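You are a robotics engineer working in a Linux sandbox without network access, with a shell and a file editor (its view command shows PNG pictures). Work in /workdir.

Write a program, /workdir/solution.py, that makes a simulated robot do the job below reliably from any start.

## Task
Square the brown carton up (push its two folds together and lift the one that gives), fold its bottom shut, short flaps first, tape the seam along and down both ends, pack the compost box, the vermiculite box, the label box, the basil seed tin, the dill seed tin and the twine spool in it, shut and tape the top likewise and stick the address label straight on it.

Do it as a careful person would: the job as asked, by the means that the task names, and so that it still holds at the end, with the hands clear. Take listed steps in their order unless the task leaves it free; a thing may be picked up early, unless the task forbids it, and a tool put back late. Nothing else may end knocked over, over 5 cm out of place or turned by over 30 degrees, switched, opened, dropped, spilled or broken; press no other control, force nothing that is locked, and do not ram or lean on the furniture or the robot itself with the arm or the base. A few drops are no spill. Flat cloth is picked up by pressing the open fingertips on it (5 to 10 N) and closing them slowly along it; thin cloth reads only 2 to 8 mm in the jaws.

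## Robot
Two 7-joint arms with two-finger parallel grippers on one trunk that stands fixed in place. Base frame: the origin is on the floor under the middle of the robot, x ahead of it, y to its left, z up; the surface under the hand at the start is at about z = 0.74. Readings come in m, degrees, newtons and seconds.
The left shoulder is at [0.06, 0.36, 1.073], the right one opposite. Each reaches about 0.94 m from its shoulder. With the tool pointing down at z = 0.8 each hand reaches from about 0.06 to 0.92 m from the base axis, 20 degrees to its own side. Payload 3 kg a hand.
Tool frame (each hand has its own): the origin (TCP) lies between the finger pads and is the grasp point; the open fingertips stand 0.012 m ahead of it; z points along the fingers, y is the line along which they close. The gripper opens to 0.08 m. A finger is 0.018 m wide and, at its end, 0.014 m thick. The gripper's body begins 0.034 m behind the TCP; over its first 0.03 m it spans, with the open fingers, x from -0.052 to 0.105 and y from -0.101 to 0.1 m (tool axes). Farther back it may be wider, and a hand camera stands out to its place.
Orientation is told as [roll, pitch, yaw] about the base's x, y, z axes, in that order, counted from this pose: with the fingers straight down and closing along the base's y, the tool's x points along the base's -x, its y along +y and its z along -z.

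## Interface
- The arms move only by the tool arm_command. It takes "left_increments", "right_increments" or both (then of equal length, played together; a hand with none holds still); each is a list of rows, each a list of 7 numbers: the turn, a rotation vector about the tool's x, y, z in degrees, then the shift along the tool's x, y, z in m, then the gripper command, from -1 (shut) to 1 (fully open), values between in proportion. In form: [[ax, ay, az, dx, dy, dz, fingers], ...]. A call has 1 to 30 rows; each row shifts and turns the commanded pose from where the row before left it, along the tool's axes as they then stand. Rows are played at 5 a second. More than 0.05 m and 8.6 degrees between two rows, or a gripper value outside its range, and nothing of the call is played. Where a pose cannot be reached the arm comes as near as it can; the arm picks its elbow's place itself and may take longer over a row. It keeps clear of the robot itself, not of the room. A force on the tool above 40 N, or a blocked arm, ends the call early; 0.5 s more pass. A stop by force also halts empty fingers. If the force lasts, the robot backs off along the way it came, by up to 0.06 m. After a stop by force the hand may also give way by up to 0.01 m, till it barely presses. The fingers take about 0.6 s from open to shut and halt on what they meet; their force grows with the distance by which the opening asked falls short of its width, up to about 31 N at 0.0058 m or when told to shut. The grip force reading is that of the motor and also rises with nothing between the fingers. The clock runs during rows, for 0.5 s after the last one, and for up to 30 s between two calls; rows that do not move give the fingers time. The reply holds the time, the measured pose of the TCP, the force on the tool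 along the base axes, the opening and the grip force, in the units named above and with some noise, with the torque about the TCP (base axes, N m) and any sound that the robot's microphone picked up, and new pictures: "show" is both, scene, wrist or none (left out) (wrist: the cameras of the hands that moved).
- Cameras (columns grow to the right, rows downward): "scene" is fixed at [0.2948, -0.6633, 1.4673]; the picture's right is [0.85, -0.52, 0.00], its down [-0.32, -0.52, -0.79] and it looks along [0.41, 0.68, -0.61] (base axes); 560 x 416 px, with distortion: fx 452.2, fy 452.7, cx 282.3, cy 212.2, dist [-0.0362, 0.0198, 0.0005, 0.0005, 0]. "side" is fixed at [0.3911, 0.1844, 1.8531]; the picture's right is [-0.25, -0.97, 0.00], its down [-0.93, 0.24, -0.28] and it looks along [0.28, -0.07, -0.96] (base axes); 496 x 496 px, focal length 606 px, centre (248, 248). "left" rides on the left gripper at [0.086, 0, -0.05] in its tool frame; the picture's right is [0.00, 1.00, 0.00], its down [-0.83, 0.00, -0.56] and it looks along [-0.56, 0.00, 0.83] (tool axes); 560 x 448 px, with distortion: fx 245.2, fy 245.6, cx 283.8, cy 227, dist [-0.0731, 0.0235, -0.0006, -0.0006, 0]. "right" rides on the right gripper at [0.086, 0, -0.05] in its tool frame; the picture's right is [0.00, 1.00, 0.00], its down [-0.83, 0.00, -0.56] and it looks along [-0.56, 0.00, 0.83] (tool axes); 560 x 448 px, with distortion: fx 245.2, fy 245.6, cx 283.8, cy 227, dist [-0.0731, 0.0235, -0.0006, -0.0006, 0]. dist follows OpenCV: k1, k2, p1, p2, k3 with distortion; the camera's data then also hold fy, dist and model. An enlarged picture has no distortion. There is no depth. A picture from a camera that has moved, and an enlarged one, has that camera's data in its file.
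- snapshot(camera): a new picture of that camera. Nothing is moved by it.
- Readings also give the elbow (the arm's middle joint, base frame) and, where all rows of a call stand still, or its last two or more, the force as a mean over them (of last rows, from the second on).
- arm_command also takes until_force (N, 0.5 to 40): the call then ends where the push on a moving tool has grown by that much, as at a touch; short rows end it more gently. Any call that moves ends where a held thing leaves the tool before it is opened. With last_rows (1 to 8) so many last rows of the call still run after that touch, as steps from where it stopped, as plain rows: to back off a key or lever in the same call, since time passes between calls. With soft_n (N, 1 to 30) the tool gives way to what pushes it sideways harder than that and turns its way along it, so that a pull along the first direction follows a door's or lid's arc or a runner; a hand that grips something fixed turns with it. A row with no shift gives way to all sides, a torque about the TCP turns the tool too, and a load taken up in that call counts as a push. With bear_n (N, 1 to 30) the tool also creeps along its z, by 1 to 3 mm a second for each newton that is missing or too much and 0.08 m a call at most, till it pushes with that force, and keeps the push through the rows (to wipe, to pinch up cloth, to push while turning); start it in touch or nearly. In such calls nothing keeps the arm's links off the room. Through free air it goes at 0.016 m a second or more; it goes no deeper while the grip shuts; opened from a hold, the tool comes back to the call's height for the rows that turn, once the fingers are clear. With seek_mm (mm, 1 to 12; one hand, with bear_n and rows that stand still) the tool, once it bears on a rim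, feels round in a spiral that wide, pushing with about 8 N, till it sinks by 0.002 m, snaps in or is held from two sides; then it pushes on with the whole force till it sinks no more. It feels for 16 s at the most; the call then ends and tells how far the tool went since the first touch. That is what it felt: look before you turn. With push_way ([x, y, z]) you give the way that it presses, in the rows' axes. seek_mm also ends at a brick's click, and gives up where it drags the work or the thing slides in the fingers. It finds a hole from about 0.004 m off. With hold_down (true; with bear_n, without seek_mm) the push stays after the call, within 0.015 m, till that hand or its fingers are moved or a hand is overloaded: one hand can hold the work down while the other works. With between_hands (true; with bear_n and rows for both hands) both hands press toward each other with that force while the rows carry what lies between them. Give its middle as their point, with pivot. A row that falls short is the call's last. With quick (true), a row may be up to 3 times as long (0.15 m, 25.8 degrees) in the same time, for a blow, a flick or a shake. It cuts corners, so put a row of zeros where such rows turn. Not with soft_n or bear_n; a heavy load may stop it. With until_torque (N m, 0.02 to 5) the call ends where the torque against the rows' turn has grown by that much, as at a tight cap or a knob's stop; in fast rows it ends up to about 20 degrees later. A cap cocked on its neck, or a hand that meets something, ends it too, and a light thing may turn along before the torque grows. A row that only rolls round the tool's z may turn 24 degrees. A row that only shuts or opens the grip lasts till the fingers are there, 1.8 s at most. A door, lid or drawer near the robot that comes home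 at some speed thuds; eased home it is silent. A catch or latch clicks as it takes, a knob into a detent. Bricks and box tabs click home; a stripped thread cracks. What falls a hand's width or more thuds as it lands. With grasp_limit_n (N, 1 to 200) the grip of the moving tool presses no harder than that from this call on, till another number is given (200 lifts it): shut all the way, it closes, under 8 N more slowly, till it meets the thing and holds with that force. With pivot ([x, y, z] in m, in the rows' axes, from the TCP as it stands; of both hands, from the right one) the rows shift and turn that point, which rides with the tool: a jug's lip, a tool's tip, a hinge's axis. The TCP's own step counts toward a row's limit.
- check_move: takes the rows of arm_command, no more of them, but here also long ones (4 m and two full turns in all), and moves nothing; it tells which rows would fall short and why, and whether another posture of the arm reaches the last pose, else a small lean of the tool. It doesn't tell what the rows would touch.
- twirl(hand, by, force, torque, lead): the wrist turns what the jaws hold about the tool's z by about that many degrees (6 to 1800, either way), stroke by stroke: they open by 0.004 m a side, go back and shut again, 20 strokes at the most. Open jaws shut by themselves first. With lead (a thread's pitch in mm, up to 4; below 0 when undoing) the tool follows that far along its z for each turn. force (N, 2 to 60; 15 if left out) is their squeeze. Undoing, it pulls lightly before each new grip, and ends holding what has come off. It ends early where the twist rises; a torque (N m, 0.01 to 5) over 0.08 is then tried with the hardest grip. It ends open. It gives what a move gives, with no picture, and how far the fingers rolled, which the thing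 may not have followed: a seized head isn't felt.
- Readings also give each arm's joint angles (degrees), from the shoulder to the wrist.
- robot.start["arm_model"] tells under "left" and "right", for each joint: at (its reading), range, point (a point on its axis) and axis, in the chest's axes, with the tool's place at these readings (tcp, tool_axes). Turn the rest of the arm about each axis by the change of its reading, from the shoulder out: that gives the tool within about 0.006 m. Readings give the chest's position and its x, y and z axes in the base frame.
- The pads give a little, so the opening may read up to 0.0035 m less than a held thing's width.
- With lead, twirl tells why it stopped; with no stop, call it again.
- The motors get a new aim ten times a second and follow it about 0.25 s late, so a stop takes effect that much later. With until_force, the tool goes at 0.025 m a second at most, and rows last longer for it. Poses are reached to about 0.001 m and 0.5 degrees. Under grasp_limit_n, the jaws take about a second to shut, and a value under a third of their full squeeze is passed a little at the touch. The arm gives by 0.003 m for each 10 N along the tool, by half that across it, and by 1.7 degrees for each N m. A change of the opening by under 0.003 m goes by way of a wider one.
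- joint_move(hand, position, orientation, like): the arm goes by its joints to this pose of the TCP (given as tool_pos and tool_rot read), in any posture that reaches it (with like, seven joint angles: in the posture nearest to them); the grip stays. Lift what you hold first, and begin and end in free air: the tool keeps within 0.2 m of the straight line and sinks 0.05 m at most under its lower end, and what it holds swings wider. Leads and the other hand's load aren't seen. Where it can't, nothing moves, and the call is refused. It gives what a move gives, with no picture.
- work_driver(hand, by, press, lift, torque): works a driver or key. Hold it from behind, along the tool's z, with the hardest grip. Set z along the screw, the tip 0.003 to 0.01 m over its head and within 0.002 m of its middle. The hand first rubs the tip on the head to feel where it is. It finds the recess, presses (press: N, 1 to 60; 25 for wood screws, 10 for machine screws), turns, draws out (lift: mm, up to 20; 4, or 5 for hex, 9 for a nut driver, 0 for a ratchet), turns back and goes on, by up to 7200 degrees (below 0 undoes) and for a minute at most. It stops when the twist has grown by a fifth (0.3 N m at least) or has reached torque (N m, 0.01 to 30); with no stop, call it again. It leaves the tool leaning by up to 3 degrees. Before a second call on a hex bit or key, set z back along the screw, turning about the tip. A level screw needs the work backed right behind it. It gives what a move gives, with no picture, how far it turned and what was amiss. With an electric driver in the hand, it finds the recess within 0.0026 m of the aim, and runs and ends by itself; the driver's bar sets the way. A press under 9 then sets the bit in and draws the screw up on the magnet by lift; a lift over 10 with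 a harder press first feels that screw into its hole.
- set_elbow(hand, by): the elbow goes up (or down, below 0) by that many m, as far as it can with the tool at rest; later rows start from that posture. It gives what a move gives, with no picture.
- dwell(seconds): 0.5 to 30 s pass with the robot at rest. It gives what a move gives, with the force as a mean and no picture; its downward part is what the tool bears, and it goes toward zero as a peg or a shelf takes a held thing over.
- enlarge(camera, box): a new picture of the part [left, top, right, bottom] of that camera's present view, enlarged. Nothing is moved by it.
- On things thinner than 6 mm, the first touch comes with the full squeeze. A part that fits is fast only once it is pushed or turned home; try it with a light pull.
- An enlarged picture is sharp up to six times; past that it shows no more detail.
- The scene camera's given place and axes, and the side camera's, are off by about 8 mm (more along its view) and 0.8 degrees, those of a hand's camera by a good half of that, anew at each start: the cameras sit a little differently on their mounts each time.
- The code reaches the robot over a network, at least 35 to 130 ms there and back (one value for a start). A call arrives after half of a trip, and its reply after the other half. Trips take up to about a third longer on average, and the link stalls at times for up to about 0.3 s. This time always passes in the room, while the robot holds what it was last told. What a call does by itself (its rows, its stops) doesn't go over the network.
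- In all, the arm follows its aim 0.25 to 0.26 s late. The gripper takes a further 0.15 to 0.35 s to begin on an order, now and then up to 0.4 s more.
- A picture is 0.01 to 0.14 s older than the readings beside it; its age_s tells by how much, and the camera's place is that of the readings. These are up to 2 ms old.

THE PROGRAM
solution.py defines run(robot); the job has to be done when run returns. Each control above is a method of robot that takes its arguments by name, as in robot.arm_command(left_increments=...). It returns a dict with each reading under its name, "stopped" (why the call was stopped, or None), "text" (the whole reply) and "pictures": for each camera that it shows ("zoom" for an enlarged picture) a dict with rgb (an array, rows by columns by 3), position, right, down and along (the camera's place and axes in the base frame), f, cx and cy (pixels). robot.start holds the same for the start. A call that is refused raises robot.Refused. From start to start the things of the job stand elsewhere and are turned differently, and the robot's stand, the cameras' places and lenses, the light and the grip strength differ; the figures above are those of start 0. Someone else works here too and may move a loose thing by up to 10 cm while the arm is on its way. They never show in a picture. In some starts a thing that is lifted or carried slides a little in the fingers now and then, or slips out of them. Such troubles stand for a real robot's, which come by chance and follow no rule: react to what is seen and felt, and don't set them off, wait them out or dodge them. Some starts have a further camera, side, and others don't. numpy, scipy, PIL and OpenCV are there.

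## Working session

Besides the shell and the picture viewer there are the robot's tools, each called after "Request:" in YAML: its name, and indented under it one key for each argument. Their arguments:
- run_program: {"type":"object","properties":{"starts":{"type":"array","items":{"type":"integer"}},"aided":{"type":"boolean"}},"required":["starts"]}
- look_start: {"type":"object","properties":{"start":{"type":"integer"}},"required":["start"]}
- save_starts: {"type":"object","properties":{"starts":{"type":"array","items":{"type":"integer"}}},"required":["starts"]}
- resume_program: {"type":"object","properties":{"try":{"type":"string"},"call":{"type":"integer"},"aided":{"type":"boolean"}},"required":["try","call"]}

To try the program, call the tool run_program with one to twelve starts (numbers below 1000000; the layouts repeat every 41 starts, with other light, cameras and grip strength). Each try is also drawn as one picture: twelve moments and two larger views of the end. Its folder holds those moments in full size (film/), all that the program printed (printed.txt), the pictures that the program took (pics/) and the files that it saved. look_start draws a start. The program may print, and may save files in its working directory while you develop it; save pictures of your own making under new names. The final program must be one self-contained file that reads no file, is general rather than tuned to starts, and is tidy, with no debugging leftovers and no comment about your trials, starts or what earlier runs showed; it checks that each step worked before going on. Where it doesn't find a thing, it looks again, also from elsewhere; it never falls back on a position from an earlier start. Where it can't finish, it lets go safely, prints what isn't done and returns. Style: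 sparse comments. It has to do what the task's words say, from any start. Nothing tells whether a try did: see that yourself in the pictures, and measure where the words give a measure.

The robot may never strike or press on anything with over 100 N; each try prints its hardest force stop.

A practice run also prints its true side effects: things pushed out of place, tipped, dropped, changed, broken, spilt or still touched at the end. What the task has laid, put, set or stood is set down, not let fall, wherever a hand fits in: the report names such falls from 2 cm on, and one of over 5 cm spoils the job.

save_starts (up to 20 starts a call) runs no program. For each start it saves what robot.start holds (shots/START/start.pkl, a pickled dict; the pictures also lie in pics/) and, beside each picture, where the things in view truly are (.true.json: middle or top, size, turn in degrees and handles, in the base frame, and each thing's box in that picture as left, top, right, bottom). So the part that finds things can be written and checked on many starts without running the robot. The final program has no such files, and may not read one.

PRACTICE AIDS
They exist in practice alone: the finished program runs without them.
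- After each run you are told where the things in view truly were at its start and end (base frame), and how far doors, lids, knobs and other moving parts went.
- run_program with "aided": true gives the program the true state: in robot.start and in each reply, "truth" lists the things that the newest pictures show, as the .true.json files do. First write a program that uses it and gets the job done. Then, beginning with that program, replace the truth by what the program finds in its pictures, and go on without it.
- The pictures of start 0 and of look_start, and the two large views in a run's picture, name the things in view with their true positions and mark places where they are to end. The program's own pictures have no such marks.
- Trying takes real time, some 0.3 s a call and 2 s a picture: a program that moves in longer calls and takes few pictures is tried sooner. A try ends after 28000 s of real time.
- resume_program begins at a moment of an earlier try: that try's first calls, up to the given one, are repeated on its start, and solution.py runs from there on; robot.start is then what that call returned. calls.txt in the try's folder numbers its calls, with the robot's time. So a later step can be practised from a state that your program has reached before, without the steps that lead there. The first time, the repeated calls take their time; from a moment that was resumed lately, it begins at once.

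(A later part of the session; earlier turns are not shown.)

```bash
cd /workdir && sed -n 300,530p src/f_job.py
```

```text
    def set_down(self, place):
        arms, (thing, hand, grasp) = self.arms, self.held
        down = self.seated(hand_pose(place, grasp))
        if thing is self.gun and arms.axes(hand)[2, 2] > -0.7 and not thing.fallen:
            middle, u, _ = self.frame()
            arms.steer(hand, [gun_pose(middle + 0.21 * u + 0.16 * Z, -u, -10), home(hand, 0, 0.68)])
        arms.travel({hand: shifted(down, 0.06 * Z)}, self.height(), {hand: [down]})
        if thing is self.gun:
            self.check_seat()
            down = self.seated(hand_pose(place, grasp))
        arms.move(hand, shifted(down, 0.025 * Z), step=0.02, hold=1)
        if arms.touch(hand, down, -0.006 * Z, 4) < -0.018:
            raise Failed(f'something is in the way of the {thing.name}')
        self.check_hold()
        arms.release(hand, grasp.opening)
        thing.pose, self.held = place, None
        arms.shift(hand, 0.02 * Z, 0.07 * Z, hold=1)
        self.locate(thing, hand, [self.view(hand)])

    def free_place(self, thing, near, zones, spacing, suits, spins=(0,)):
        """The pose nearest to the given one that keeps off the zones and other things, and suits."""
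        shapes = [t.footprint() for t in self.others(thing)]
        inset = min(0.045, depth_in(self.table, thing.footprint(self.homes.get(thing))).min() - 0.001)
        offsets = np.vstack([grid(-0.45, 0.66, -0.69, 0.69, spin, 0.015).reshape(-1, 3) for spin in spins])
        places = near + offsets[np.argsort(np.hypot(*offsets.T[:2]) + np.abs(offsets[:, 2]) / 600)]
        inside = (depth_in(self.table, places) > 0.01) & (np.max([depth_in(s, places) for s in zones + shapes], 0) < 0)
        for spacing, inset in ((spacing, inset), (min(spacing, 0.012), inset - np.ptp(thing.bodies()[0]) / 7)):
            for place in places[inside]:
                shape = thing.footprint(place)
                if (depth_in(self.table, shape).min() > inset and all(apart(shape, zone) > 0.02 for zone in zones)
                        and all(apart(shape, s) > spacing for s in shapes) and suits(place)):
                    return place
        raise Failed(f'there is no free place for the {thing.name}')

    def put_down(self, near, spacing, then=None):
        """Sets the held thing down where it serves the job or, if a hand is named, where that one can take it."""
        thing, hand, grasp = self.held
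        obstacles = walls(self.others(thing))

        def suits(place):
            least = 6 if dist(place, self.homes[thing]) < 0.04 or thing is self.leaflet else 14
            return (best_grasp(place, [grasp], obstacles, [hand], least)
                    and (self.choose(thing, place, hands=[then], least=least) if then else self.serves(thing, place)))

        most = thing.period // 2 if thing.fallen else min(thing.period, 90)
        self.set_down(self.free_place(thing, near, self.zones, spacing, suits, range(-most, most + 1, 15)))

    def put_aside(self, thing):
        choice = thing is self.gun and self.choose(thing, hands=['right']) or self.choose(thing)
        if choice is None:
            self.draw_out(thing)
        elif self.take(thing, *choice):
            self.put_down(thing.pose, 0.03, 'right' if thing is self.gun and choice[0] == 'left' else None)

    def drag(self, thing, touches, path):
        """Slides a thing along a path under the fingertips."""
        arms, sink = self.arms, {}
        arms.go({h: [shifted(hand_pose(thing.pose, t), 0.009 * Z)] for h, t in touches.items()})
        for hand, touch in touches.items():
            pose = hand_pose(thing.pose, touch)
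            arms.touch(hand, pose, -0.01 * Z, 4)
            sink[hand] = (arms.place(hand) - pose[0]) * Z - 0.0025 * Z
        arms.go({h: [shifted(hand_pose(p, t), sink[h]) for p in path] for h, t in touches.items()}, step=0.02, sweep=5)
        arms.go({h: arms.by(h, 0.02 * Z, (0.11 if thing is self.flat else 0.06) * Z) for h in touches}, hold=1)
        thing.pose = path[-1]
        self.locate(thing, next(iter(touches)), [self.view(h) for h in touches])

    def draw_out(self, thing):
        """Slides a thing that no hand can grip where it lies to where one can."""
        others = self.others(thing)
        touches = touches_on(GUN_HUB, 0.03) if thing is self.gun else touches_on(thing.parts[0].max(0) * Z, 0.002)
        choice = thing is not self.leaflet and best_grasp(thing.pose, touches, walls(others))
        if not choice:
            raise Failed(f'no hand gets at the {thing.name}')
        hand, touch = choice

        def suits(place):
            path = np.linspace(thing.pose, place, 8)[1:]
            return (all(apart(thing.footprint(p), t.footprint()) > 0.003 for p in path for t in others)
                    and self.choose(thing, place, least=10)
                    and all(best_grasp(p, [touch], walls(others), [hand]) for p in path))

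        self.make_way(hand)
        if self.approach(thing, {hand: touch._replace(opening=0.06)}, touch.spot[2] + 0.06):
            self.homes.setdefault(thing, thing.pose)
            self.drag(thing, {hand: touch}, [thing.pose] * 2 + [self.free_place(thing, thing.pose, [], 0.015, suits)])

    def clear_zones(self, things):
        """Puts aside what lies in the zones or would be out of reach later on."""
        for _ in range(16):
            blocking = [t for t in things if min(apart(zone, t.footprint()) for zone in self.zones) < 0.01
                        or not self.serves(t, t.pose, 6)]
            if not blocking:
                return
            self.put_aside(next(filter(self.choose, blocking), blocking[0]))
        raise Failed('the work place could not be cleared')

    def put_back(self):
        self.zones = []
        for thing, place in reversed([item for item in self.homes.items() if item[0] not in self.packed]):
            hand = 'left' if place[1] > 0 else 'right'
            for _ in range(RETRIES + 1):
                choice = moved(thing, place, 0.032, 20) and (self.choose(thing, hands=[hand]) or self.choose(thing))
                if choice and self.take(thing, *choice):
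                    self.put_down(place, 0.006 if choice[0] == hand else 0.04, hand)
            if moved(thing, place, 0.045, 28):
                raise Failed(f'the {thing.name} is not back in its place')
        self.rest(*HANDS)

    # ------------------------------------------------------------ squaring

    def bring_flat(self):
        """Clears a work place and slides the flat carton there."""
        flat, loose = self.flat, [self.gun] + self.goods
        for _ in range(RETRIES + 2):
            if self.crowded():
                self.zones = [ground(ARMS_ZONE, (0, 0, 0))]
                self.put_aside(self.leaflet)
                continue
            stuck = [t for t in loose if not self.choose(t)]
            self.stand, goal, lag, swept, needed = plan_work(flat, loose, stuck, [self.label, self.leaflet], self.table)
            self.zones = swept + needed
            for thing in loose * 2:
                if min(apart(zone, thing.footprint()) for zone in swept) < 0.01:
                    self.put_aside(thing)
            touches, free = flat_touches(flat.pose, goal), min(apart(zone, t.footprint()) for zone in swept for t in loose)
            if free > 0.009 and self.approach(flat, touches, 0.12, drag_path(flat.pose, goal, lag)):
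                self.drag(flat, touches, drag_path(flat.pose, goal, lag))
                if not moved(flat, goal, 0.02, 8):
                    self.zones = needed
                    self.clear_zones(loose)
                    return
        raise Failed('the flat carton did not slide to the work place')

    def wall_pusher(self, crease, u):
        """The pose of the hand that raises the end wall, by that wall's angle."""
        near = min((np.cross(Z, u), np.cross(u, Z)), key=lambda v: v[0])

        def pose(angle):
            squeeze = np.interp(angle, (2.3, 3, 5, 10, 20, 40, 75), (0.004, 0.008, 0.011, 0.011, 0.008, 0.003, 0))
            lean = np.interp(angle, (10, 55, 68, 95, 110), (20, 20, 7, 7, 0))
            z, across = -Z * cos(lean) - u * sin(lean), u * cos(lean) - Z * sin(lean)
            fold = crease + 0.1495 * (cos(angle) * u + sin(angle) * Z)
            if angle < 68:
                inset = np.interp(angle, (10, 30), (0, 0.003))
                p = fold + (CARD * sin(angle) - squeeze) * u - 0.02 * across - (TIP - inset) * z
            else:
                sink = np.interp(angle, (68, 79, 100, 120), (0, 0.005, 0.005, 0.0008))
                p = fold + (CARD - squeeze - 0.04 * cos(lean)) * u + (CARD - sink) * Z + 0.02 * across - TIP * z
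            return p, frame(z, near), 0.04

        return pose

    def fold_hands(self, u):
        """The hand at the fold that stays down, and the one at the fold that gives."""
        return HANDS if u[1] < 0 else HANDS[::-1]

    def feel_folds(self):
        """Sets the fingertips against both folds of the flat carton; returns where the lower one is."""
        arms, c, u = self.arms, self.flat.centre(), self.flat.axis()
        still, mover = self.fold_hands(u)
        push = self.wall_pusher(c + 0.0295 * u + CARD * Z, u)
        stop = inner_tip_at(c - 0.192 * u + CARD * Z, leaning(-u, 8), 0.06)
        beside = shifted(push(2.3), 0.017 * u - 0.0005 * Z)
        arms.travel({still: shifted(stop, 0.03 * Z), mover: shifted(beside, 0.03 * Z)}, TABLE + 0.1,
                    {still: [stop, (stop[0], leaning(-u, 28))], mover: [push(a) for a in steps(3, 133, 10)]})
        arms.go({still: [shifted(stop, 0.008 * Z)], mover: [beside]}, step=0.012)
        for hand, pose, low in ((still, stop, 0.001), (mover, beside, 0.0042)):
            beyond = arms.touch(hand, shifted(pose, -low * Z), -0.005 * Z, 2.5, 0.002)
            if abs(beyond) > 0.005:
                raise Failed('the table was not felt beside the carton')
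            arms.mount[hand][8] -= beyond
            arms.resync(hand)
        arms.go({still: [stop, shifted(stop, 0.01 * u)], mover: [beside]}, step=0.004)
        if abs(arms.touch(mover, shifted(beside, -0.014 * u), -0.012 * u, 4, 0.005)) > 0.012:
            raise Failed('the fold was not felt')
        return arms.place(still) + arms.axes(still) @ vec(-0.009, 0, TIP)

    def raise_wall(self, corner, u, start, end):
        """One hand stops the lower fold; the other pushes the fold that gives and lifts it past upright."""
        arms, (still, mover) = self.arms, self.fold_hands(u)
        push = self.wall_pusher(level(corner + 0.2095 * u, TABLE + CARD), u)

        def stopping(angle):
            lean = np.interp(angle, (30, 60), (8, 28))
            z = 0.018 * sin(lean) + np.interp(angle, (20, 40), (0.001, 0.0035))
            back = np.interp(angle, (0, 30, 60, 75), (0, -0.001, 0.001, -0.001))
            if angle > 70:
                back = min(back, ((z + 0.0644) * cos(angle) - CARD) / sin(angle) - 0.0126)
            return inner_tip_at(level(corner + back * u, TABLE + z), leaning(-u, lean), 0.06)

        angles = [start] + [a for a in (3, 5, 7, 10, 10, 10, *range(13, 65, 3), *range(66, 95, 2)) if a > start]
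        ways = {still: [stopping(a) for a in angles], mover: [push(a) for a in angles]}
        if self.carton.pose is not None:
            clear = {still: shifted(ways[still][0], -0.012 * u + 0.002 * Z), mover: shifted(ways[mover][0], 0.012 * u + 0.003 * Z)}
            arms.travel({h: shifted(pose, 0.06 * Z) for h, pose in clear.items()}, self.height(), ways)
            arms.go({h: [pose] for h, pose in clear.items()}, step=0.015)
        self.carton.expect(corner + 0.1045 * u, bearing(u), HALF_WIDTH)
        arms.go(ways, step=0.012, hold=2)
        arms.shift(still, -0.01 * u + 0.01 * Z, -0.035 * u + 0.12 * Z)
        self.rest(still)
        arms.move(mover, *map(push, steps(96, end, 3)))
        arms.wait(7)
        arms.move(mover, *map(push, steps(end - 3, 90, -3)), hold=2)
        arms.shift(mover, 0.01 * Z + 0.003 * u, step=0.005)
        arms.shift(mover, 0.05 * Z + 0.04 * u)

    def square_up(self):
        if self.carton.pose is None:
            self.bring_flat()
            self.raise_wall(self.feel_folds(), self.flat.axis(), 2.3, 133)
        for extra in range(RETRIES):
            middle, u, _ = self.measure()
            if self.carton.pose[3] < 9:
                self.front = np.cross(Z, u)
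                return
            self.raise_wall(middle - 0.1045 * u, u, max(2.3, 90 - self.carton.pose[3]), 135 + 3 * extra)
        raise Failed('the carton does not stay square')

    # ------------------------------------------------------------ turning the carton

    def tumble(self, angle, ahead, touch, lead=(0.5, 0.6)):
        """Lifts the carton between both hands, turns it about its length and stands it at the work place."""
        arms, carton, lead = self.arms, self.carton, dict(zip(HANDS, lead))
        start, below = carton.centre(carton.middle), carton.middle
        spin = wrap(self.stand[2] - carton.pose[2], 180)
        u = heading(self.stand[2] - spin)
        touch = touch[0] * np.cross(Z, u) + touch[1] * Z

        def pose(hand, t, gap, lift=0.015):
            whole = turn(Z, spin * t) @ turn(u, angle * t)
```

```bash
cd /workdir && sed -n 530,742p src/f_job.py
```

```text
            whole = turn(Z, spin * t) @ turn(u, angle * t)
            out, up, lean = -SIDE[hand] * u, turn(u, -angle * lead[hand]) @ Z, 20 if hand == 'left' else 45
            middle = level(start + (self.stand - start) * t, TABLE + below * cos(angle * t) + ahead * abs(sin(angle * t)) + lift)
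            R = whole @ frame(-up * cos(lean) - out * sin(lean), out)
            return inner_tip_at(middle + whole @ (touch + out * (HALF_LENGTH + gap)), R, 0.02)

        times = np.linspace(0, 1, 17)
        arms.fly({h: [pose(h, 0, 0.04, 0.1)] for h in HANDS},
                 {h: [pose(h, 0, 0.03, 0), *[pose(h, t, 0) for t in times], pose(h, 1, 0.03, 0.12)] for h in HANDS})
        arms.go({h: [pose(h, 0, 0.03, 0.02), pose(h, 0, 0.015, 0)] for h in HANDS})
        gap = -0.002
        for _ in range(4):
            arms.go({h: [pose(h, 0, gap, 0)] for h in HANDS}, step=0.006, hold=2)
            squeeze = (arms.force('right') - arms.force('left')) @ u / 2
            if squeeze > 6.5 or gap < -0.008:
                break
            gap -= min(0.003, (8.5 - squeeze) / 2400)
        if squeeze < 4:
            arms.go({h: [pose(h, 0, 0.03, 0), pose(h, 0, 0.04, 0.12)] for h in HANDS})
            raise Failed('the carton was not between the hands')
        arms.go({h: [pose(h, t, gap) for t in times] for h in HANDS}, step=0.02)
        arms.go({h: [pose(h, 1, gap, 0), pose(h, 1, 0.01, 0)] for h in HANDS}, step=0.004)
        arms.go({h: [pose(h, 1, 0.03, 0), pose(h, 1, 0.03, 0.12)] for h in HANDS})
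        carton.expect(self.stand, self.stand[2], ahead, *(() if angle else carton.pose[[4, 6]]))

    def stand_up(self):
        """Stands the open carton on its top flaps."""
        if self.carton.middle == HALF_WIDTH:
            if self.carton.axis()[1] < 0:
                self.tumble(-90, ON_FLAPS, (-0.015, 0.053), (0.3, 0.3))
            else:
                self.tumble(90, ON_FLAPS, (0.015, 0.053))
            self.measure()

    def turn_over(self):
        self.carton.bottom, self.stand = HALF_HEIGHT, level(self.stand, UPRIGHT_YAW)
        for below, ahead, touch in ((ON_FLAPS, HALF_WIDTH, (0.053, 0.025)), (HALF_WIDTH, HALF_HEIGHT, (0.015, 0.053))):
            if self.carton.middle == below:
                self.tumble(90, ahead, touch)
                self.measure()

    # ------------------------------------------------------------ flaps

    def frame(self):
        return self.carton.centre(self.carton.middle), self.carton.axis(), np.cross(Z, self.carton.axis())

    def hinges(self, long):
        """For each hand, the middle of a long or short flap's hinge and the way out from it."""
        middle, u, w = self.frame()
        return {h: (middle + (LONG_HINGE * Z + 0.075 * out if long else SHORT_HINGE * Z + 0.105 * out), out)
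                for h, out in facing(w if long else u).items()}

    def splay(self, long, angle):
        """Bends two flaps outward, out of the hands' way."""
        arms, hinges, flaps = self.arms, self.hinges(long), slice(6, 8) if long else slice(4, 6)
        start = max(0, *self.carton.pose[flaps]) + 10

        def pose(h, a):
            hinge, out = hinges[h]
            return on_flap(hinge + 0.04 * np.cross(Z, out) * (long and start > 20), out, a, 0.055, 22, inside=True)

        arms.travel({h: shifted(pose(h, start), 0.07 * Z + 0.05 * hinges[h][1]) for h in HANDS}, self.height(),
                    {h: [pose(h, a) for a in steps(start, angle, -20)] for h in HANDS})
        arms.go({h: [shifted(pose(h, start), 0.04 * Z), pose(h, start)] for h in HANDS}, step=0.025)
        arms.go({h: [pose(h, a) for a in steps(start - 10, angle, -5)] for h in HANDS}, hold=4)
        arms.go({h: [pose(h, a) for a in range(angle, -20, 10)] + [shifted(pose(h, -25), 0.05 * Z)] for h in HANDS})
        self.carton.pose[flaps] = sprung = 0.6 * angle + 8
        self.measure()
        if max(self.carton.pose[flaps]) > sprung + 15:
            raise Failed('the flaps do not stay out of the way')

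    def fold_pair(self, long, start, end, leans, radius, stay=1):
        arms, hinges = self.arms, self.hinges(long)

        def pose(h, a):
            return folding(*hinges[h], a, radius, leans[HANDS.index(h)], 8 * long)

        def above(h, a, off):
            hinge, out = hinges[h]
            return (level(pose(h, a)[0] + off * out, hinge[2] + 0.13), *pose(h, a)[1:])

        arms.travel({h: above(h, start, 0.01) for h in HANDS}, self.height(),
                    {h: [pose(h, a) for a in steps(start, end, 20)] for h in HANDS})
        arms.go({h: [shifted(pose(h, start), 0.01 * hinges[h][1])] for h in HANDS}, step=0.025)
        arms.go({h: [pose(h, a) for a in steps(start, end, 6)] for h in HANDS})
        arms.wait(stay)
        arms.go({h: [pose(h, a) for a in np.arange(end, 59, -8)] + [above(h, 60, 0.06)] for h in HANDS})

    def shut_bottom(self):
        if min(self.carton.pose[6:]) < 30:
            self.splay(True, -70)
            self.fold_pair(False, -10, 157, (6, 20), 0.034, 12)
            self.carton.pose[4:6] = 87
            self.measure()
            self.fold_pair(True, -60, 98, (38, 25), 0.04)
            self.carton.pose[6:] = 48
            self.measure()
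        if min(self.carton.pose[6:]) < 30:
            raise Failed('the long flaps did not fold')
        self.press_shut()

    def press_shut(self):
        middle, u, _ = self.frame()
        R, spot = leaning(-u, 21), middle + HALF_HEIGHT * Z - 0.088 * u
        self.arms.travel({'left': outer_tip_at(spot + 0.09 * Z, R, OPEN)}, self.height(), {'left': [outer_tip_at(spot, R)]})
        self.arms.move('left', outer_tip_at(spot + 0.05 * Z, R), outer_tip_at(spot + 0.005 * Z, R), step=0.008)
        self.hold_flaps(spot, R, 14, 'seam')

    def hold_flaps(self, spot, R, force, where):
        self.arms.move('left', outer_tip_at(spot + 0.001 * Z, R), step=0.004)
        self.arms.bear_down('left', force)
        lowest = self.arms.place('left') + self.arms.axes('left') @ vec(0.009, 0, TIP)
        if not -0.012 < lowest[2] - spot[2] < 0.005:
            raise Failed('the flaps do not lie flat')
        self.holding = where
        self.carton.pose[4:] = 90

    def shut_top(self):
        """The short flaps spring back over the goods, so one hand holds while the other folds."""
        arms = self.arms
        if min(self.carton.pose[6:]) > 45:
            self.press_shut()
            return
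        fresh = min(self.carton.pose[6:]) < 8
        if fresh:
            self.open_top()
            self.fold_pair(False, min(4, *self.carton.pose[4:6]) - 12, 106, (8, 25), 0.045)
            self.carton.pose[4:6] = 53
            self.measure()
        middle, u, w = self.frame()
        out, rim, top = facing(w), middle + LONG_HINGE * Z, middle + HALF_HEIGHT * Z

        def pose(h, a):
            along, lean = (0.082, 22) if h == 'right' else (-0.035, 35)
            return *folding(rim + 0.075 * out[h] + along * u, out[h], a, 0.04, lean)[:2], 0.01

        def fold(h, start):
            p, R, gap = pose(h, start)
            way = [(p + 0.015 * out[h], R), *[pose(h, a) for a in steps(start, 97, 6)]]
            arms.fly({h: [(level(p + 0.02 * out[h], rim[2] + 0.13), R, gap)]}, {h: way})
            arms.move(h, *way, hold=2)

        if fresh:
            holding = inner_tip_at(rim + 0.045 * w + 0.006 * Z, leaning(w, 25), OPEN)
            arms.travel({'left': shifted(holding, 0.07 * Z)}, self.height(), {'left': [holding]})
            arms.move('left', holding, step=0.01, hold=1)
            fold('right', -82)
            arms.move('left', shifted(holding, 0.054 * Z + 0.02 * w), shifted(holding, 0.094 * Z + 0.08 * w))
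            fold('left', -82)
            arms.move('left', *[pose('left', a) for a in range(90, 10, -8)], shifted(pose('left', 18), 0.06 * Z + 0.03 * w))
        else:
            fold('right', 0)
        R, spot = leaning(-u, 21), top - 0.088 * u
        arms.fly({'left': [outer_tip_at(spot + 0.045 * w + 0.11 * Z, R, OPEN)]}, {'left': [outer_tip_at(spot, R)]})
        arms.move('left', *[outer_tip_at(spot + side * w + up * Z, R) for side, up in
                            ((0.045, 0.048), (-0.005, 0.048), (-0.005, 0.02), (0, 0.005))], step=0.01)
        self.hold_flaps(spot, R, 14, 'seam')
        arms.shift('right', 0.03 * Z + 0.005 * u, 0.15 * Z + 0.1 * u)

    # ------------------------------------------------------------ tape

    def seal(self, shut):
        if not self.holding:
            shut()
        self.measure()
        for _ in range(RETRIES + 1):
            choice = self.choose(self.gun, least=2)
            if choice and self.take(self.gun, *choice):
                break
        else:
            raise Failed('the tape gun could not be gripped')
        self.tape()
        if self.packed and self.homes[self.gun][1] < 0:
            self.zones = [ground(PEEL_ZONE, self.label.pose)]
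            self.put_down(self.homes[self.gun], 0.006)
        elif min(apart(zone, self.gun.footprint()) for zone in self.zones) < 0:
            self.put_down(self.gun.pose, 0.012)
        else:
            self.set_down(self.gun.pose)
        self.rest('right')
        self.measure()
        if min(self.carton.pose[6:]) < 78 or self.tape_contrast() < 0.22:
            raise Failed('the tape does not hold all along')

    def tape(self):
        """Runs the tape up one end, along the seam and down the other end, while the left hand holds the flaps."""
        arms, (middle, u, w) = self.arms, self.frame()
        top = middle + HALF_HEIGHT * Z
        first, last = top + HALF_LENGTH * u, top - HALF_LENGTH * u

        def at(edge, ahead, up, tilt):
            return self.seated(gun_pose(edge - ahead * u + up * Z, -u, tilt))

        def roll(edge, *points, **options):
            arms.move('right', *[at(edge, *p) for p in points], **options)
            self.check_hold()
            return arms.heard

        def meet(pose, way):
            beyond = arms.touch('right', pose, 0.016 * way, 2, 0.002)
            if abs(beyond) > 0.013:
                raise Failed('the roller did not meet the end of the carton')
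            return beyond

        self.rest('right', outward=0)
        arms.move('right', home('right', 0, 0.68))
        self.check_hold()
        high = TABLE + 0.21 - top[2]
        work = [at(first, *p) for p in ((-0.04, high, -25), (-0.03, -TAIL, -45), (-0.006, -TAIL, -45), (-0.006, 0.012, -45),
                                        (0.005, 0.012, -15), (0.065, 0.012, -15), (0.15, 0.012, 14))]
        work += [at(last, *p) for p in ((0, 0.012, 40), (0.022, -0.004, 65), (0.012, -TAIL, 65), (0.015, -TAIL, 31))]
        for tilt in (-3, 8):
            arms.steer('right', [at(first, -0.06, high + 0.02, tilt), at(first, -0.04, high, tilt)], work, wrist_over)
```

```bash
cd /workdir && cat src/c_see.py src/d_things.py
```

```text
# ---------------------------------------------------------------- seeing

CELL = 0.004
BARE = 0.075


def block(x0, x1, y0, y1, z0, z1):
    return np.array([(x, y, z) for x in (x0, x1) for y in (y0, y1) for z in (z0, z1)])


def slab(length, width, height):
    return block(-length / 2, length / 2, -width / 2, width / 2, 0, height)


def drum(x, y, r, z0, z1):
    return np.array([(x + r * cos(a), y + r * sin(a), z) for a in range(0, 360, 15) for z in (z0, z1)])


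def hull(points):
    return cv2.convexHull(np.ascontiguousarray(points[:, :2], np.float32), returnPoints=False)[:, 0]


def depths(polygon, points):
    inward = unit(np.roll(polygon, -1, 0) - polygon)[:, ::-1] * (-1, 1)
    return points[:, :2] @ inward.T - (polygon * inward).sum(1)


def depth_in(polygon, points):
    """How far the points lie inside a convex counter-clockwise polygon (below zero: outside)."""
    return depths(polygon, points).min(1)


def placed(points, pose):
    c, s = cos(pose[2]), sin(pose[2])
    return points @ vec((c, s, 0), (-s, c, 0), (0, 0, 1)) + (pose[0], pose[1], TABLE)


def ground(points, pose):
    points = placed(points, pose)[:, :2]
    return points[hull(points)]


class Thing:
    """Convex parts on the table; the pose is x, y, yaw and any shape values."""

    slack, fallen = 0.0025, False

    def __init__(self, name, colour, parts, period, face=None, veils=(), sided=False):
        self.name, self.colour, self.parts, self.period, self.sided = name, colour, parts, period, sided
        self.face = face or parts[:1]
        self.veils = list(veils)
        self.pose = None

    def shape(self, pose):
        return self.parts

    def contrast(self, view):
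        return view.busy

    def telling(self, views):
        """How well the pictures bear out which end is which."""
        return agreement(self, views)[1]

    def centre(self, height=0.0):
        return vec(self.pose[0], self.pose[1], TABLE + height)

    def axis(self):
        return heading(self.pose[2])

    def bodies(self):
        return self.shape(self.pose) + self.veils

    def footprint(self, pose=None):
        return ground(np.vstack(self.bodies()), self.pose if pose is None else pose)


class View:
    """A hand camera's picture, with colours measured against the bare table.

    The mount holds the camera's own turn and shift errors and the shift of its arm's readings.
    """

    def __init__(self, picture, mount, gap, bare):
        self.eye = vec(*picture['position'])
        self.axes = np.array([picture[k] for k in ('right', 'down', 'along')], float)
        self.focal = vec(picture['f'], picture.get('fy', picture['f']))
        self.middle = vec(picture['cx'], picture['cy'])
        self.lens = picture.get('dist', [0] * 5)
        self.mount = mount
        log = np.log(cv2.GaussianBlur(picture['rgb'].astype(np.float32), (0, 0), 0.7) + 6)
        tone = np.dstack([log[..., 0] - log[..., 1], log[..., 2] - log[..., 1], log[..., 1]])
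        self.clear = np.zeros(tone.shape[:2], np.uint8)
        self.clear[3:-3, 3:-3] = 1
        for side in (1, -1):
            finger = np.vstack([block(-0.013, 0.013, gap / 2 - 0.003, gap / 2 + 0.02, -0.005, 0.015),
                                block(-0.02, 0.02, gap / 2 - 0.003, gap / 2 + 0.045, -0.04, -0.02)])
            outline = self.distort((finger * (1, side, 1) - CAMERA) @ CAMERA_AXES)
            cv2.fillConvexPoly(self.clear, outline[hull(outline)].astype(np.int32), 0)
        values, seen = self.sample(tone, grid(0.22, 0.95, -0.55, 0.55, TABLE, 0.008).reshape(-1, 3))
        values = values[seen]
        if len(values) > 50:
            greenest = np.median(values[values[:, 0] <= np.percentile(values[:, 0], 20)], 0)
            if bare is None or dist(greenest[:2], bare[:2]) < 0.16:
                bare = greenest
                for _ in range(4):
                    alike = np.hypot(*(values - bare)[:, :2].T) < 0.06
                    bare = np.median(values[alike], 0) if alike.any() else bare
        self.bare = bare
        self.tone = (tone - bare).astype(np.float32)
        self.busy = cv2.morphologyEx(np.hypot(self.tone[..., 0], self.tone[..., 1]), cv2.MORPH_CLOSE, np.ones((3, 3)))
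        self.empty = (self.busy < 0.06) & (np.abs(self.tone[..., 2] + 0.2) < 0.5)

    def local(self, points, mount=None):
        m = self.mount if mount is None else mount
        p = (points + m[6:] - self.eye) @ self.axes.T
        return p @ vec((1, m[2], -m[1]), (-m[2], 1, m[0]), (m[1], -m[0], 1)) + m[3:6]

    def distort(self, p):
        x, y = np.clip(p[..., :2] / np.maximum(p[..., 2:], 0.01), -2.5, 2.5).T
        k1, k2, p1, p2, k3 = self.lens
        r2 = x * x + y * y
        gain = 1 + r2 * (k1 + r2 * (k2 + r2 * k3))
        bent = [x * gain + 2 * p1 * x * y + p2 * (r2 + 2 * x * x), y * gain + p1 * (r2 + 2 * y * y) + 2 * p2 * x * y]
        return np.array(bent).T * self.focal + self.middle

    def pixels(self, points, mount=None):
        return self.distort(self.local(points, mount))

    def sample(self, image, points):
        """The image's values where the points show, and which of them are in view."""
        h, w = self.clear.shape
        at = np.clip(self.pixels(points).round(), 0, (w - 1, h - 1)).astype(int)
        return image[at[..., 1], at[..., 0]], self.clear[at[..., 1], at[..., 0]] > 0

    def likeness(self, colour):
        low, high = vec(*colour).T
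        return ((self.tone > low) & (self.tone < high)).all(-1)

    def outline(self, thing, pose):
        """Points on the thing's silhouette, as weights on its corners, with outward pixel normals."""
        parts = thing.shape(pose)
        solids = [placed(p, pose) for p in parts + thing.veils]
        local = [self.local(s) for s in solids]
        flat = [p[:, :2] / np.maximum(p[:, 2:], 0.01) for p in local]
        rings = [hull(f) for f in flat]
        corners = np.vstack(solids[:len(parts)])
        weights, tangents, first = [], [], 0
        for k, part in enumerate(parts):
            for i, j in zip(rings[k], np.roll(rings[k], -1)):
                if min(local[k][i, 2], local[k][j, 2]) < 0.03:
                    continue
                n = int(min(30, 1 + dist(flat[k][i], flat[k][j]) * self.focal[0] / 6))
                share = (np.arange(n) + 0.5) / n
                w = np.zeros((n, len(corners)))
                w[:, first + i], w[:, first + j] = 1 - share, share
                p = self.local(w @ corners)
                free = np.ones(n, bool)
                for other, ring in enumerate(rings):
                    if other != k:
                        free &= depth_in(flat[other][ring], p[:, :2] / p[:, 2:]) < 0.001
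                weights.append(w[free])
                tangents += [unit(solids[k][j] - solids[k][i])] * int(free.sum())
            first += len(part)
        if not tangents:
            return np.zeros((0, len(corners))), np.zeros((0, 2)), np.zeros((0, 2))
        weights = np.vstack(weights)
        at = self.pixels(weights @ corners)
        along = unit(self.pixels(weights @ corners + 0.001 * np.array(tangents)) - at)
        seen = self.sample(self.clear, weights @ corners)[1]
        return weights[seen], at[seen], (along[:, ::-1] * (1, -1))[seen]

    def edges(self, image, at, normal, reach):
        """Offset along each normal to the nearest drop of the image; nan if none, inf if all is bare."""
        t = np.arange(-reach - 4, reach + 3.1, 0.5)
        where = (at[:, None] + normal[:, None] * t[:, None]).T[::-1]
        value = map_coordinates(image, where, order=1, mode='nearest').T
        clear = map_coordinates(self.clear, where, order=0).T > 0
        window = np.lib.stride_tricks.sliding_window_view(value, 15, axis=1)
        drop = (window[..., 7:9] > BARE).all(-1) & (window[..., 9:] <= BARE).all(-1)
        drop &= np.lib.stride_tricks.sliding_window_view(clear, 15, axis=1).all(-1)
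        best = np.where(drop, np.abs(t[8:-6] - 1), 1e3).argmin(1)
        rows = np.arange(len(at))
        w = window[rows, best]
        half = (w[:, 1:9].max(1) + w[:, 11:].mean(1)) / 2
        last = 13 - (w[:, 13::-1] >= half[:, None]).argmax(1)
        part = (w[rows, last] - half) / (w[rows, last] - w[rows, last + 1] + 1e-9)
        offset = t[best + last] + 0.5 * np.clip(part, 0, 1)
        empty = value[:, np.abs(t + 2).argmin()] <= BARE
        return np.where(drop.any(1), offset, np.where(empty, np.inf, np.nan))


def grid(x0, x1, y0, y1, z, step=CELL):
    x, y = np.meshgrid(np.arange(x0, x1, step), np.arange(y0, y1, step))
    return np.dstack([x, y, np.full(x.shape, z)])


def fit(things, views, reaches, mounts=()):
    """Fits the things' poses, and the given camera mounts, to their silhouettes."""
    cuts = np.cumsum([len(t.pose) for t in things] + [9] * len(mounts))[:-1]
    spread = np.concatenate([vec(0.03, 0.03, *[20] * (len(t.pose) - 2)) for t in things]
                            + [np.repeat((0.006, 0.004, 0.001), 3)] * len(mounts))
    prior = np.concatenate([t.pose for t in things] + [np.zeros(9)] * len(mounts))
    x = np.concatenate([t.pose for t in things] + list(mounts))
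    index = np.split(np.arange(len(x)), cuts)
    for reach in reaches:
        rows, misses = [np.zeros((0, len(x)))], [[]]
        for view in views:
            own = [index[len(things) + i] for i, m in enumerate(mounts) if m is view.mount]
            for k, thing in enumerate(things):
                weights, at, normal = view.outline(thing, thing.pose)
                offset = view.edges(thing.contrast(view), at, normal, reach) if len(at) else np.zeros(0)
                ok = np.isfinite(offset)
                slope = np.zeros((ok.sum(), len(x)))
                for i in np.concatenate([index[k]] + own) if ok.any() else ():
                    y = x.copy()
                    y[i] += spread[i] / 100
                    corners = placed(np.vstack(thing.shape(y[index[k]])), y[index[k]])
                    moved = view.pixels(weights[ok] @ corners, y[own[0]] if own else None)
                    slope[:, i] = ((moved - at[ok]) * normal[ok]).sum(1) * 100
                rows.append(slope)
                misses.append(offset[ok])
        slope, miss = np.vstack(rows), np.concatenate(misses)
        step = np.zeros(len(x))
        for width in (reach, reach / 2, reach / 4, reach / 5):
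            weighted = slope.T / (1 + ((miss - slope @ step) / width) ** 2)
            step = np.linalg.solve(weighted @ slope + np.eye(len(x)), weighted @ miss + (prior - x) / spread)
        x = x + step * spread
        for thing, i in zip(things, index):
            thing.pose = x[i]
        for mount, i in zip(mounts, index[len(things):]):
            mount[:] = x[i]


def agreement(thing, views, tolerance=1.5):
    """Share of the telling silhouette points that lie on an edge, and the share of all points."""
    good = telling = total = 0
    for view in views:
        _, at, normal = view.outline(thing, thing.pose)
        if len(at):
            offset = view.edges(thing.contrast(view), at, normal, 8)
            slack = max(tolerance, thing.slack * view.focal[0] / dist(view.eye, thing.centre()))
            good += (np.abs(offset) < slack).sum()
            telling += (~np.isnan(offset)).sum()
            total += len(at)
    return good / max(telling, 8), good / max(total, 8)


def candidates(thing, views, table, near, taken):
    """Poses at which the thing's coloured face fits the pictures, best first."""
    x0, x1, y0, y1 = (0.1, 1.1, -0.8, 0.8) if near is None else np.repeat(near[:2], 2) + 0.36 * vec(-1, 1, -1, 1)
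    cells = grid(x0, x1, y0, y1, TABLE + thing.face[0][:, 2].max())
    votes, count = np.zeros((2, *cells.shape[:2]), np.float32)
    for view in views:
        alike, seen = view.sample(view.likeness(thing.colour) - 0.3 * view.empty, cells)
        weight = seen / np.maximum(np.linalg.norm(cells - view.eye, axis=-1), 0.2) ** 2
        votes += alike * weight
        count += weight
    heat = votes / (count + 0.2)
    heat[depth_in(table, cells.reshape(-1, 3)).reshape(heat.shape) < -0.03] = -0.1
    pixel = lambda points, x, y: ((points[:, :2] - (x, y)) / CELL).round().astype(np.int32)
    for other in taken:
        cv2.fillConvexPoly(heat, pixel(other.footprint(), x0, y0), -0.1)
    size = int(np.abs(np.vstack(thing.face)[:, :2]).max() * 1.42 / CELL) + 5
    scores = []
    yaws = np.arange(0, max(thing.period, 1), 10)
    for yaw in yaws:
        inside = np.zeros((2 * size + 1,) * 2, np.uint8)
        for face in thing.face:
            cv2.fillConvexPoly(inside, pixel(ground(face, (0, 0, yaw)), -size * CELL, -size * CELL), 1)
        rim = cv2.dilate(inside, np.ones((9, 9))) - cv2.dilate(inside, np.ones((3, 3)))
        kernel = inside / inside.sum() - 0.8 * rim / rim.sum()
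        scores.append(cv2.filter2D(heat, -1, kernel, borderType=cv2.BORDER_CONSTANT))
    best, which = np.max(scores, 0), np.argmax(scores, 0)
    if near is not None:
        best[np.linalg.norm(cells[..., :2] - near[:2], axis=-1) > 0.2] = 0
    for _ in range(3):
        i, j = np.unravel_index(best.argmax(), best.shape)
        if best[i, j] < 0.12:
            return
        yield vec(*cells[i, j, :2], yaws[which[i, j]])
        cv2.circle(best, (int(j), int(i)), 8, 0, -1)


def follow(thing, views):
    """Refits a thing that is expected to be about where it was."""
    before = thing.pose
    fit([thing], views, (14, 10, 6, 4, 3))
    sure, share = agreement(thing, views)
    if sure > 0.7 and share > 0.25:
        return True
    thing.pose = before
    return False


def find(thing, views, table, near=None, taken=(), tolerance=1.5):
    before = thing.pose
    for pose in candidates(thing, views, table, near, taken):
        tried = []
        for flip in (0, 180) if thing.sided else (0,):
            thing.pose = pose + (0, 0, flip)
            if before is not None and not thing.sided and thing.period:
                thing.pose = vec(*pose[:2], before[2] + wrap(pose[2] - before[2], thing.period), *before[3:])
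            fit([thing], views, (14, 10, 6, 4))
            tried.append((thing.telling(views) if thing.sided else 0, thing.pose))
        thing.pose = max(tried, key=lambda t: t[0])[1]
        sure, share = agreement(thing, views, tolerance)
        if sure > 0.7 and share > 0.3:
            return True
    thing.pose = before
    return False


def find_fallen(thing, views, table, near, taken):
    """Finds a thing that may have come to lie on any of its sides."""
    before, found = thing.pose, []
    for way in thing.ways:
        thing.lay(way)
        if find(thing, views, table, near, taken):
            found.append((sum(agreement(thing, views)), way, thing.pose))
        thing.pose = before
    _, way, thing.pose = max(found, key=lambda f: f[0], default=(0, thing.ways[0], before))
    thing.lay(way)
    return bool(found)


def coloured(views, points, colour):
    """The share of the points in view that show the colour."""
    found = [view.sample(view.likeness(colour), points) for view in views]
    alike = np.concatenate([like[seen] for like, seen in found])
    return alike.sum() / (len(alike) + 1)


def bare_cells(views):
    """Points of the table that the pictures show bare."""
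    cells = grid(0.1, 1.15, -0.85, 0.85, TABLE, 0.008)
    votes = 0
    for view in views:
        bare, seen = view.sample(view.empty, cells)
        votes = votes + (bare & seen)
    bare = cv2.morphologyEx((votes > 0).astype(np.uint8), cv2.MORPH_OPEN, np.ones((3, 3)))
    _, labels, stats, _ = cv2.connectedComponentsWithStats(bare)
    if len(stats) < 2:
        raise Failed('the table is not in sight')
    return cells[labels == 1 + stats[1:, cv2.CC_STAT_AREA].argmax()]


# ---------------------------------------------------------------- the things of the job

# Colours: ranges of log(red/green), log(blue/green) and log(green) over the table's.
BROWN = ((0.17, 0.55), (-0.32, 0.03), (-1.2, 0.4))
YELLOW = ((0.1, 0.42), (-1.2, -0.28), (-0.6, 0.8))
WHITE = ((0.0, 0.24), (0.07, 0.33), (0.2, 1.2))
GREEN = ((-0.9, -0.1), (-0.5, 0.05), (-0.9, 0.5))
BLUE = ((-0.7, 0.03), (0.3, 1.3), (-0.9, 0.4))
RED = ((0.6, 1.8), (-0.08, 0.4), (-1.5, 0.2))
CREAM = ((0.06, 0.22), (-0.01, 0.14), (-0.3, 0.6))


class Good(Thing):
    """The slot is its place in the carton; the hold is how far off its middle, how slanted and how deep it is gripped."""

    def __init__(self, name, colour, size, slot, hold, round_=False):
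        super().__init__(name, colour, [], 0)
        length, width, height = size
        if round_:
            lying = drum(0, width / 2, width / 2, -height / 2, height / 2)[:, [0, 2, 1]]
            self.ways = [(drum(0, 0, width / 2, 0, height), 0, hold), (lying, 180, (0, 0, 0.012))]
        else:
            self.ways = [(slab(*size), 180, hold), (slab(length, height, width), 180, hold),
                         (slab(width, height, length), 180, (0, 0, 0.012))]
        self.slot = slot
        self.lay(self.ways[0])

    def lay(self, way):
        part, self.period, self.hold = way
        self.parts, self.face, self.size = [part], [part], np.ptp(part, axis=0)

    def contrast(self, view):
        return cv2.morphologyEx(view.busy, cv2.MORPH_CLOSE, np.ones((5, 5)))


class Flat(Thing):
    """The flat carton; its x runs from the fold that stays down to the fold that gives."""

    def __init__(self):
        profile = ((-1, 0), (-1, 0.007), (-0.17, 0.0128), (1, 0.0128), (1, 0.0053), (0.17, 0))
        parts = [np.array([(x * length, k * width, z) for x, z in profile for k in (1, -1)])
                 for length, width in ((0.181, 0.0505), (0.1775, 0.1263))]
        super().__init__('flat carton', BROWN, parts, 180, face=[slab(0.356, 0.252, 0.012)], sided=True)

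    def telling(self, views):
        """Darkness where the slits between the upper layer's flaps should be."""
        points = np.array([[(x, k * y, 0.011) for x in np.arange(-0.038, -0.022, 0.001)]
                           for y in np.arange(0.062, 0.12, 0.008) for k in (1, -1)])
        found = [view.sample(view.tone[..., 2], placed(points, self.pose)) for view in views]
        dark = np.concatenate([(np.median(light, 1) - light.min(1))[seen.all(1)] for light, seen in found])
        return dark.sum() / (len(dark) + 3)


class Label(Thing):
    """The label on its feeder; its x runs from the overhanging end to the far one."""

    def __init__(self):
        super().__init__('address label', WHITE, [block(-0.057, 0.057, -0.038, 0.038, 0.075, 0.075)], 180, sided=True)

    def bodies(self):
        return [block(-0.035, 0.088, -0.06, 0.06, 0, 0.076), block(-0.057, 0, -0.038, 0.038, 0, 0.076)]

    def telling(self, views):
        """The feeder goes on beyond the label's far end, so no table shows there."""
        points = placed(grid(0.064, 0.08, -0.045, 0.045, 0.07), self.pose)
        found = [view.sample(view.empty, points) for view in views]
        empty = np.concatenate([bare[seen] for bare, seen in found])
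        return -empty.sum() / (len(empty) + 3)

    def contrast(self, view):
        light = cv2.morphologyEx(view.tone[..., 2], cv2.MORPH_CLOSE, np.ones((5, 5)))
        return 0.4 * np.maximum(light, -0.3)


HALF_LENGTH, HALF_WIDTH, HALF_HEIGHT = 0.1085, 0.0785, 0.0545
CARD, FLAP = 0.0035, 0.075
LONG_HINGE, SHORT_HINGE = 0.051, 0.047
ON_FLAPS = LONG_HINGE + FLAP


class Carton(Thing):
    """The opened carton; after the yaw its pose holds its skew and the angles of the upper flaps (90: shut)."""

    def __init__(self):
        super().__init__('carton', BROWN, None, 180, face=[slab(0.217, 0.157, 0.005)])
        self.middle, self.bottom = HALF_WIDTH, ON_FLAPS

    def expect(self, place, yaw, middle, short=0, long=0):
        """The height of its middle tells how it stands: on its side, on its top flaps or on its bottom."""
        self.middle = middle
        self.pose = vec(place[0], place[1], yaw, 0, short, short, long, long)

    def shape(self, pose):
        skew = math.tan(math.radians(pose[3]))
        if self.middle == HALF_WIDTH:
            parts = [block(-0.105, 0.105, -self.bottom, ON_FLAPS, 0, 0.157),
                     block(-0.1085, 0.1085, 0.004 - self.bottom, 0.122, CARD, 0.1535)]
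            return [p @ vec((1, 0, 0), (0, 1, 0), (sin(pose[3]), 0, cos(pose[3]))) for p in parts]
        rim = self.middle + LONG_HINGE - 0.0015
        parts = [block(-0.105, 0.105, -0.0785, 0.0785, 0, rim), block(-0.1085, 0.1085, -0.075, 0.075, 0.004, rim - 0.003)]
        for out, angle, reach, span, z in zip((-X, X, -Y, Y), pose[4:], (0.1065, 0.1065, 0.0765, 0.0765),
                                              (0.072, 0.072, 0.1025, 0.1025), rim - vec(0.004, 0.004, 0, 0)):
            axes = vec(cos(angle) * Z - sin(angle) * out, np.cross(Z, out), sin(angle) * Z + cos(angle) * out)
            parts.append(reach * out + z * Z + block(0, FLAP + 0.001, -span, span, 0, CARD) @ axes)
        return [p @ vec((1, 0, 0), (skew, 1, 0), (0, 0, 1)) for p in parts]


GUN_MIDDLE = vec(0.139, -0.0515, 0)  # from the roller, whose x runs toward the handle's end


class Gun(Thing):
    """The tape gun, which lies on its side plate unless it is overturned."""

    ways = (False, True)

    def __init__(self):
        super().__init__('tape gun', RED, [], 360)
        self.lay(False)

    def lay(self, overturned):
        handle, roll, roller, hub, plate, guide = (self.mirrored(part - GUN_MIDDLE, overturned) for part in (
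            block(0.1615, 0.292, -0.0452, -0.0228, 0.0155, 0.0425), drum(0.1036, -0.06, 0.055, 0.005, 0.053),
            drum(0, 0, 0.0117, 0.004, 0.054),
            block(0.085, 0.125, -0.092, -0.07, 0.005, 0.008) if overturned else drum(0.1036, -0.06, 0.036, 0.05, 0.053),
            block(0.012, 0.168, -0.06, 0, 0, 0.01),
            np.vstack([drum(0.012, -0.02, 0.01, 0.004, 0.054), drum(0.07, -0.08, 0.01, 0.004, 0.054)])))
        self.parts, self.face, self.veils, self.overturned = [handle, roll, roller], [handle, hub], [plate, guide], overturned
        self.slack = 0.0025 * (1 + overturned)

    @staticmethod
    def mirrored(points, overturned):
        return points @ vec((1, 0, -0.06), (0, -1, 0), (0, 0, -1)) + 0.0565 * Z if overturned else points


def make_things():
    easel = [np.array([(x, y, z) for x in (-0.211, 0.211) for y, z in profile]) for profile in
             (((-0.0965, 0), (0.052, 0.265), (0.054, 0.264)), ((-0.0965, 0), (0.098, 0), (0.01, 0.19)))]
    leaflet = Thing('leaflet', CREAM, easel, 180, face=[slab(0.42, 0.19, 0.005)], sided=True)
    leaflet.slack = 0.008
    goods = [Good('compost box', BROWN, (0.078, 0.052, 0.04), (-0.05, -0.018), (0.022, 27, 0.009)),
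             Good('vermiculite box', YELLOW, (0.07, 0.045, 0.036), (0.05, -0.022), (0.02, 33, 0.009)),
             Good('label box', WHITE, (0.098, 0.028, 0.02), (-0.05, 0.031), (0.041, 28, 0.008)),
             Good('basil seed tin', GREEN, (0.045, 0.045, 0.025), (-0.04, -0.018), (0, 0, 0.013), True),
             Good('dill seed tin', BLUE, (0.045, 0.045, 0.025), (0.016, -0.022), (0, 0, 0.013), True),
             Good('twine spool', BROWN, (0.042, 0.042, 0.04), (0.05, 0.025), (0, 0, 0.007), True)]
    return Flat(), Gun(), Label(), leaflet, goods
```

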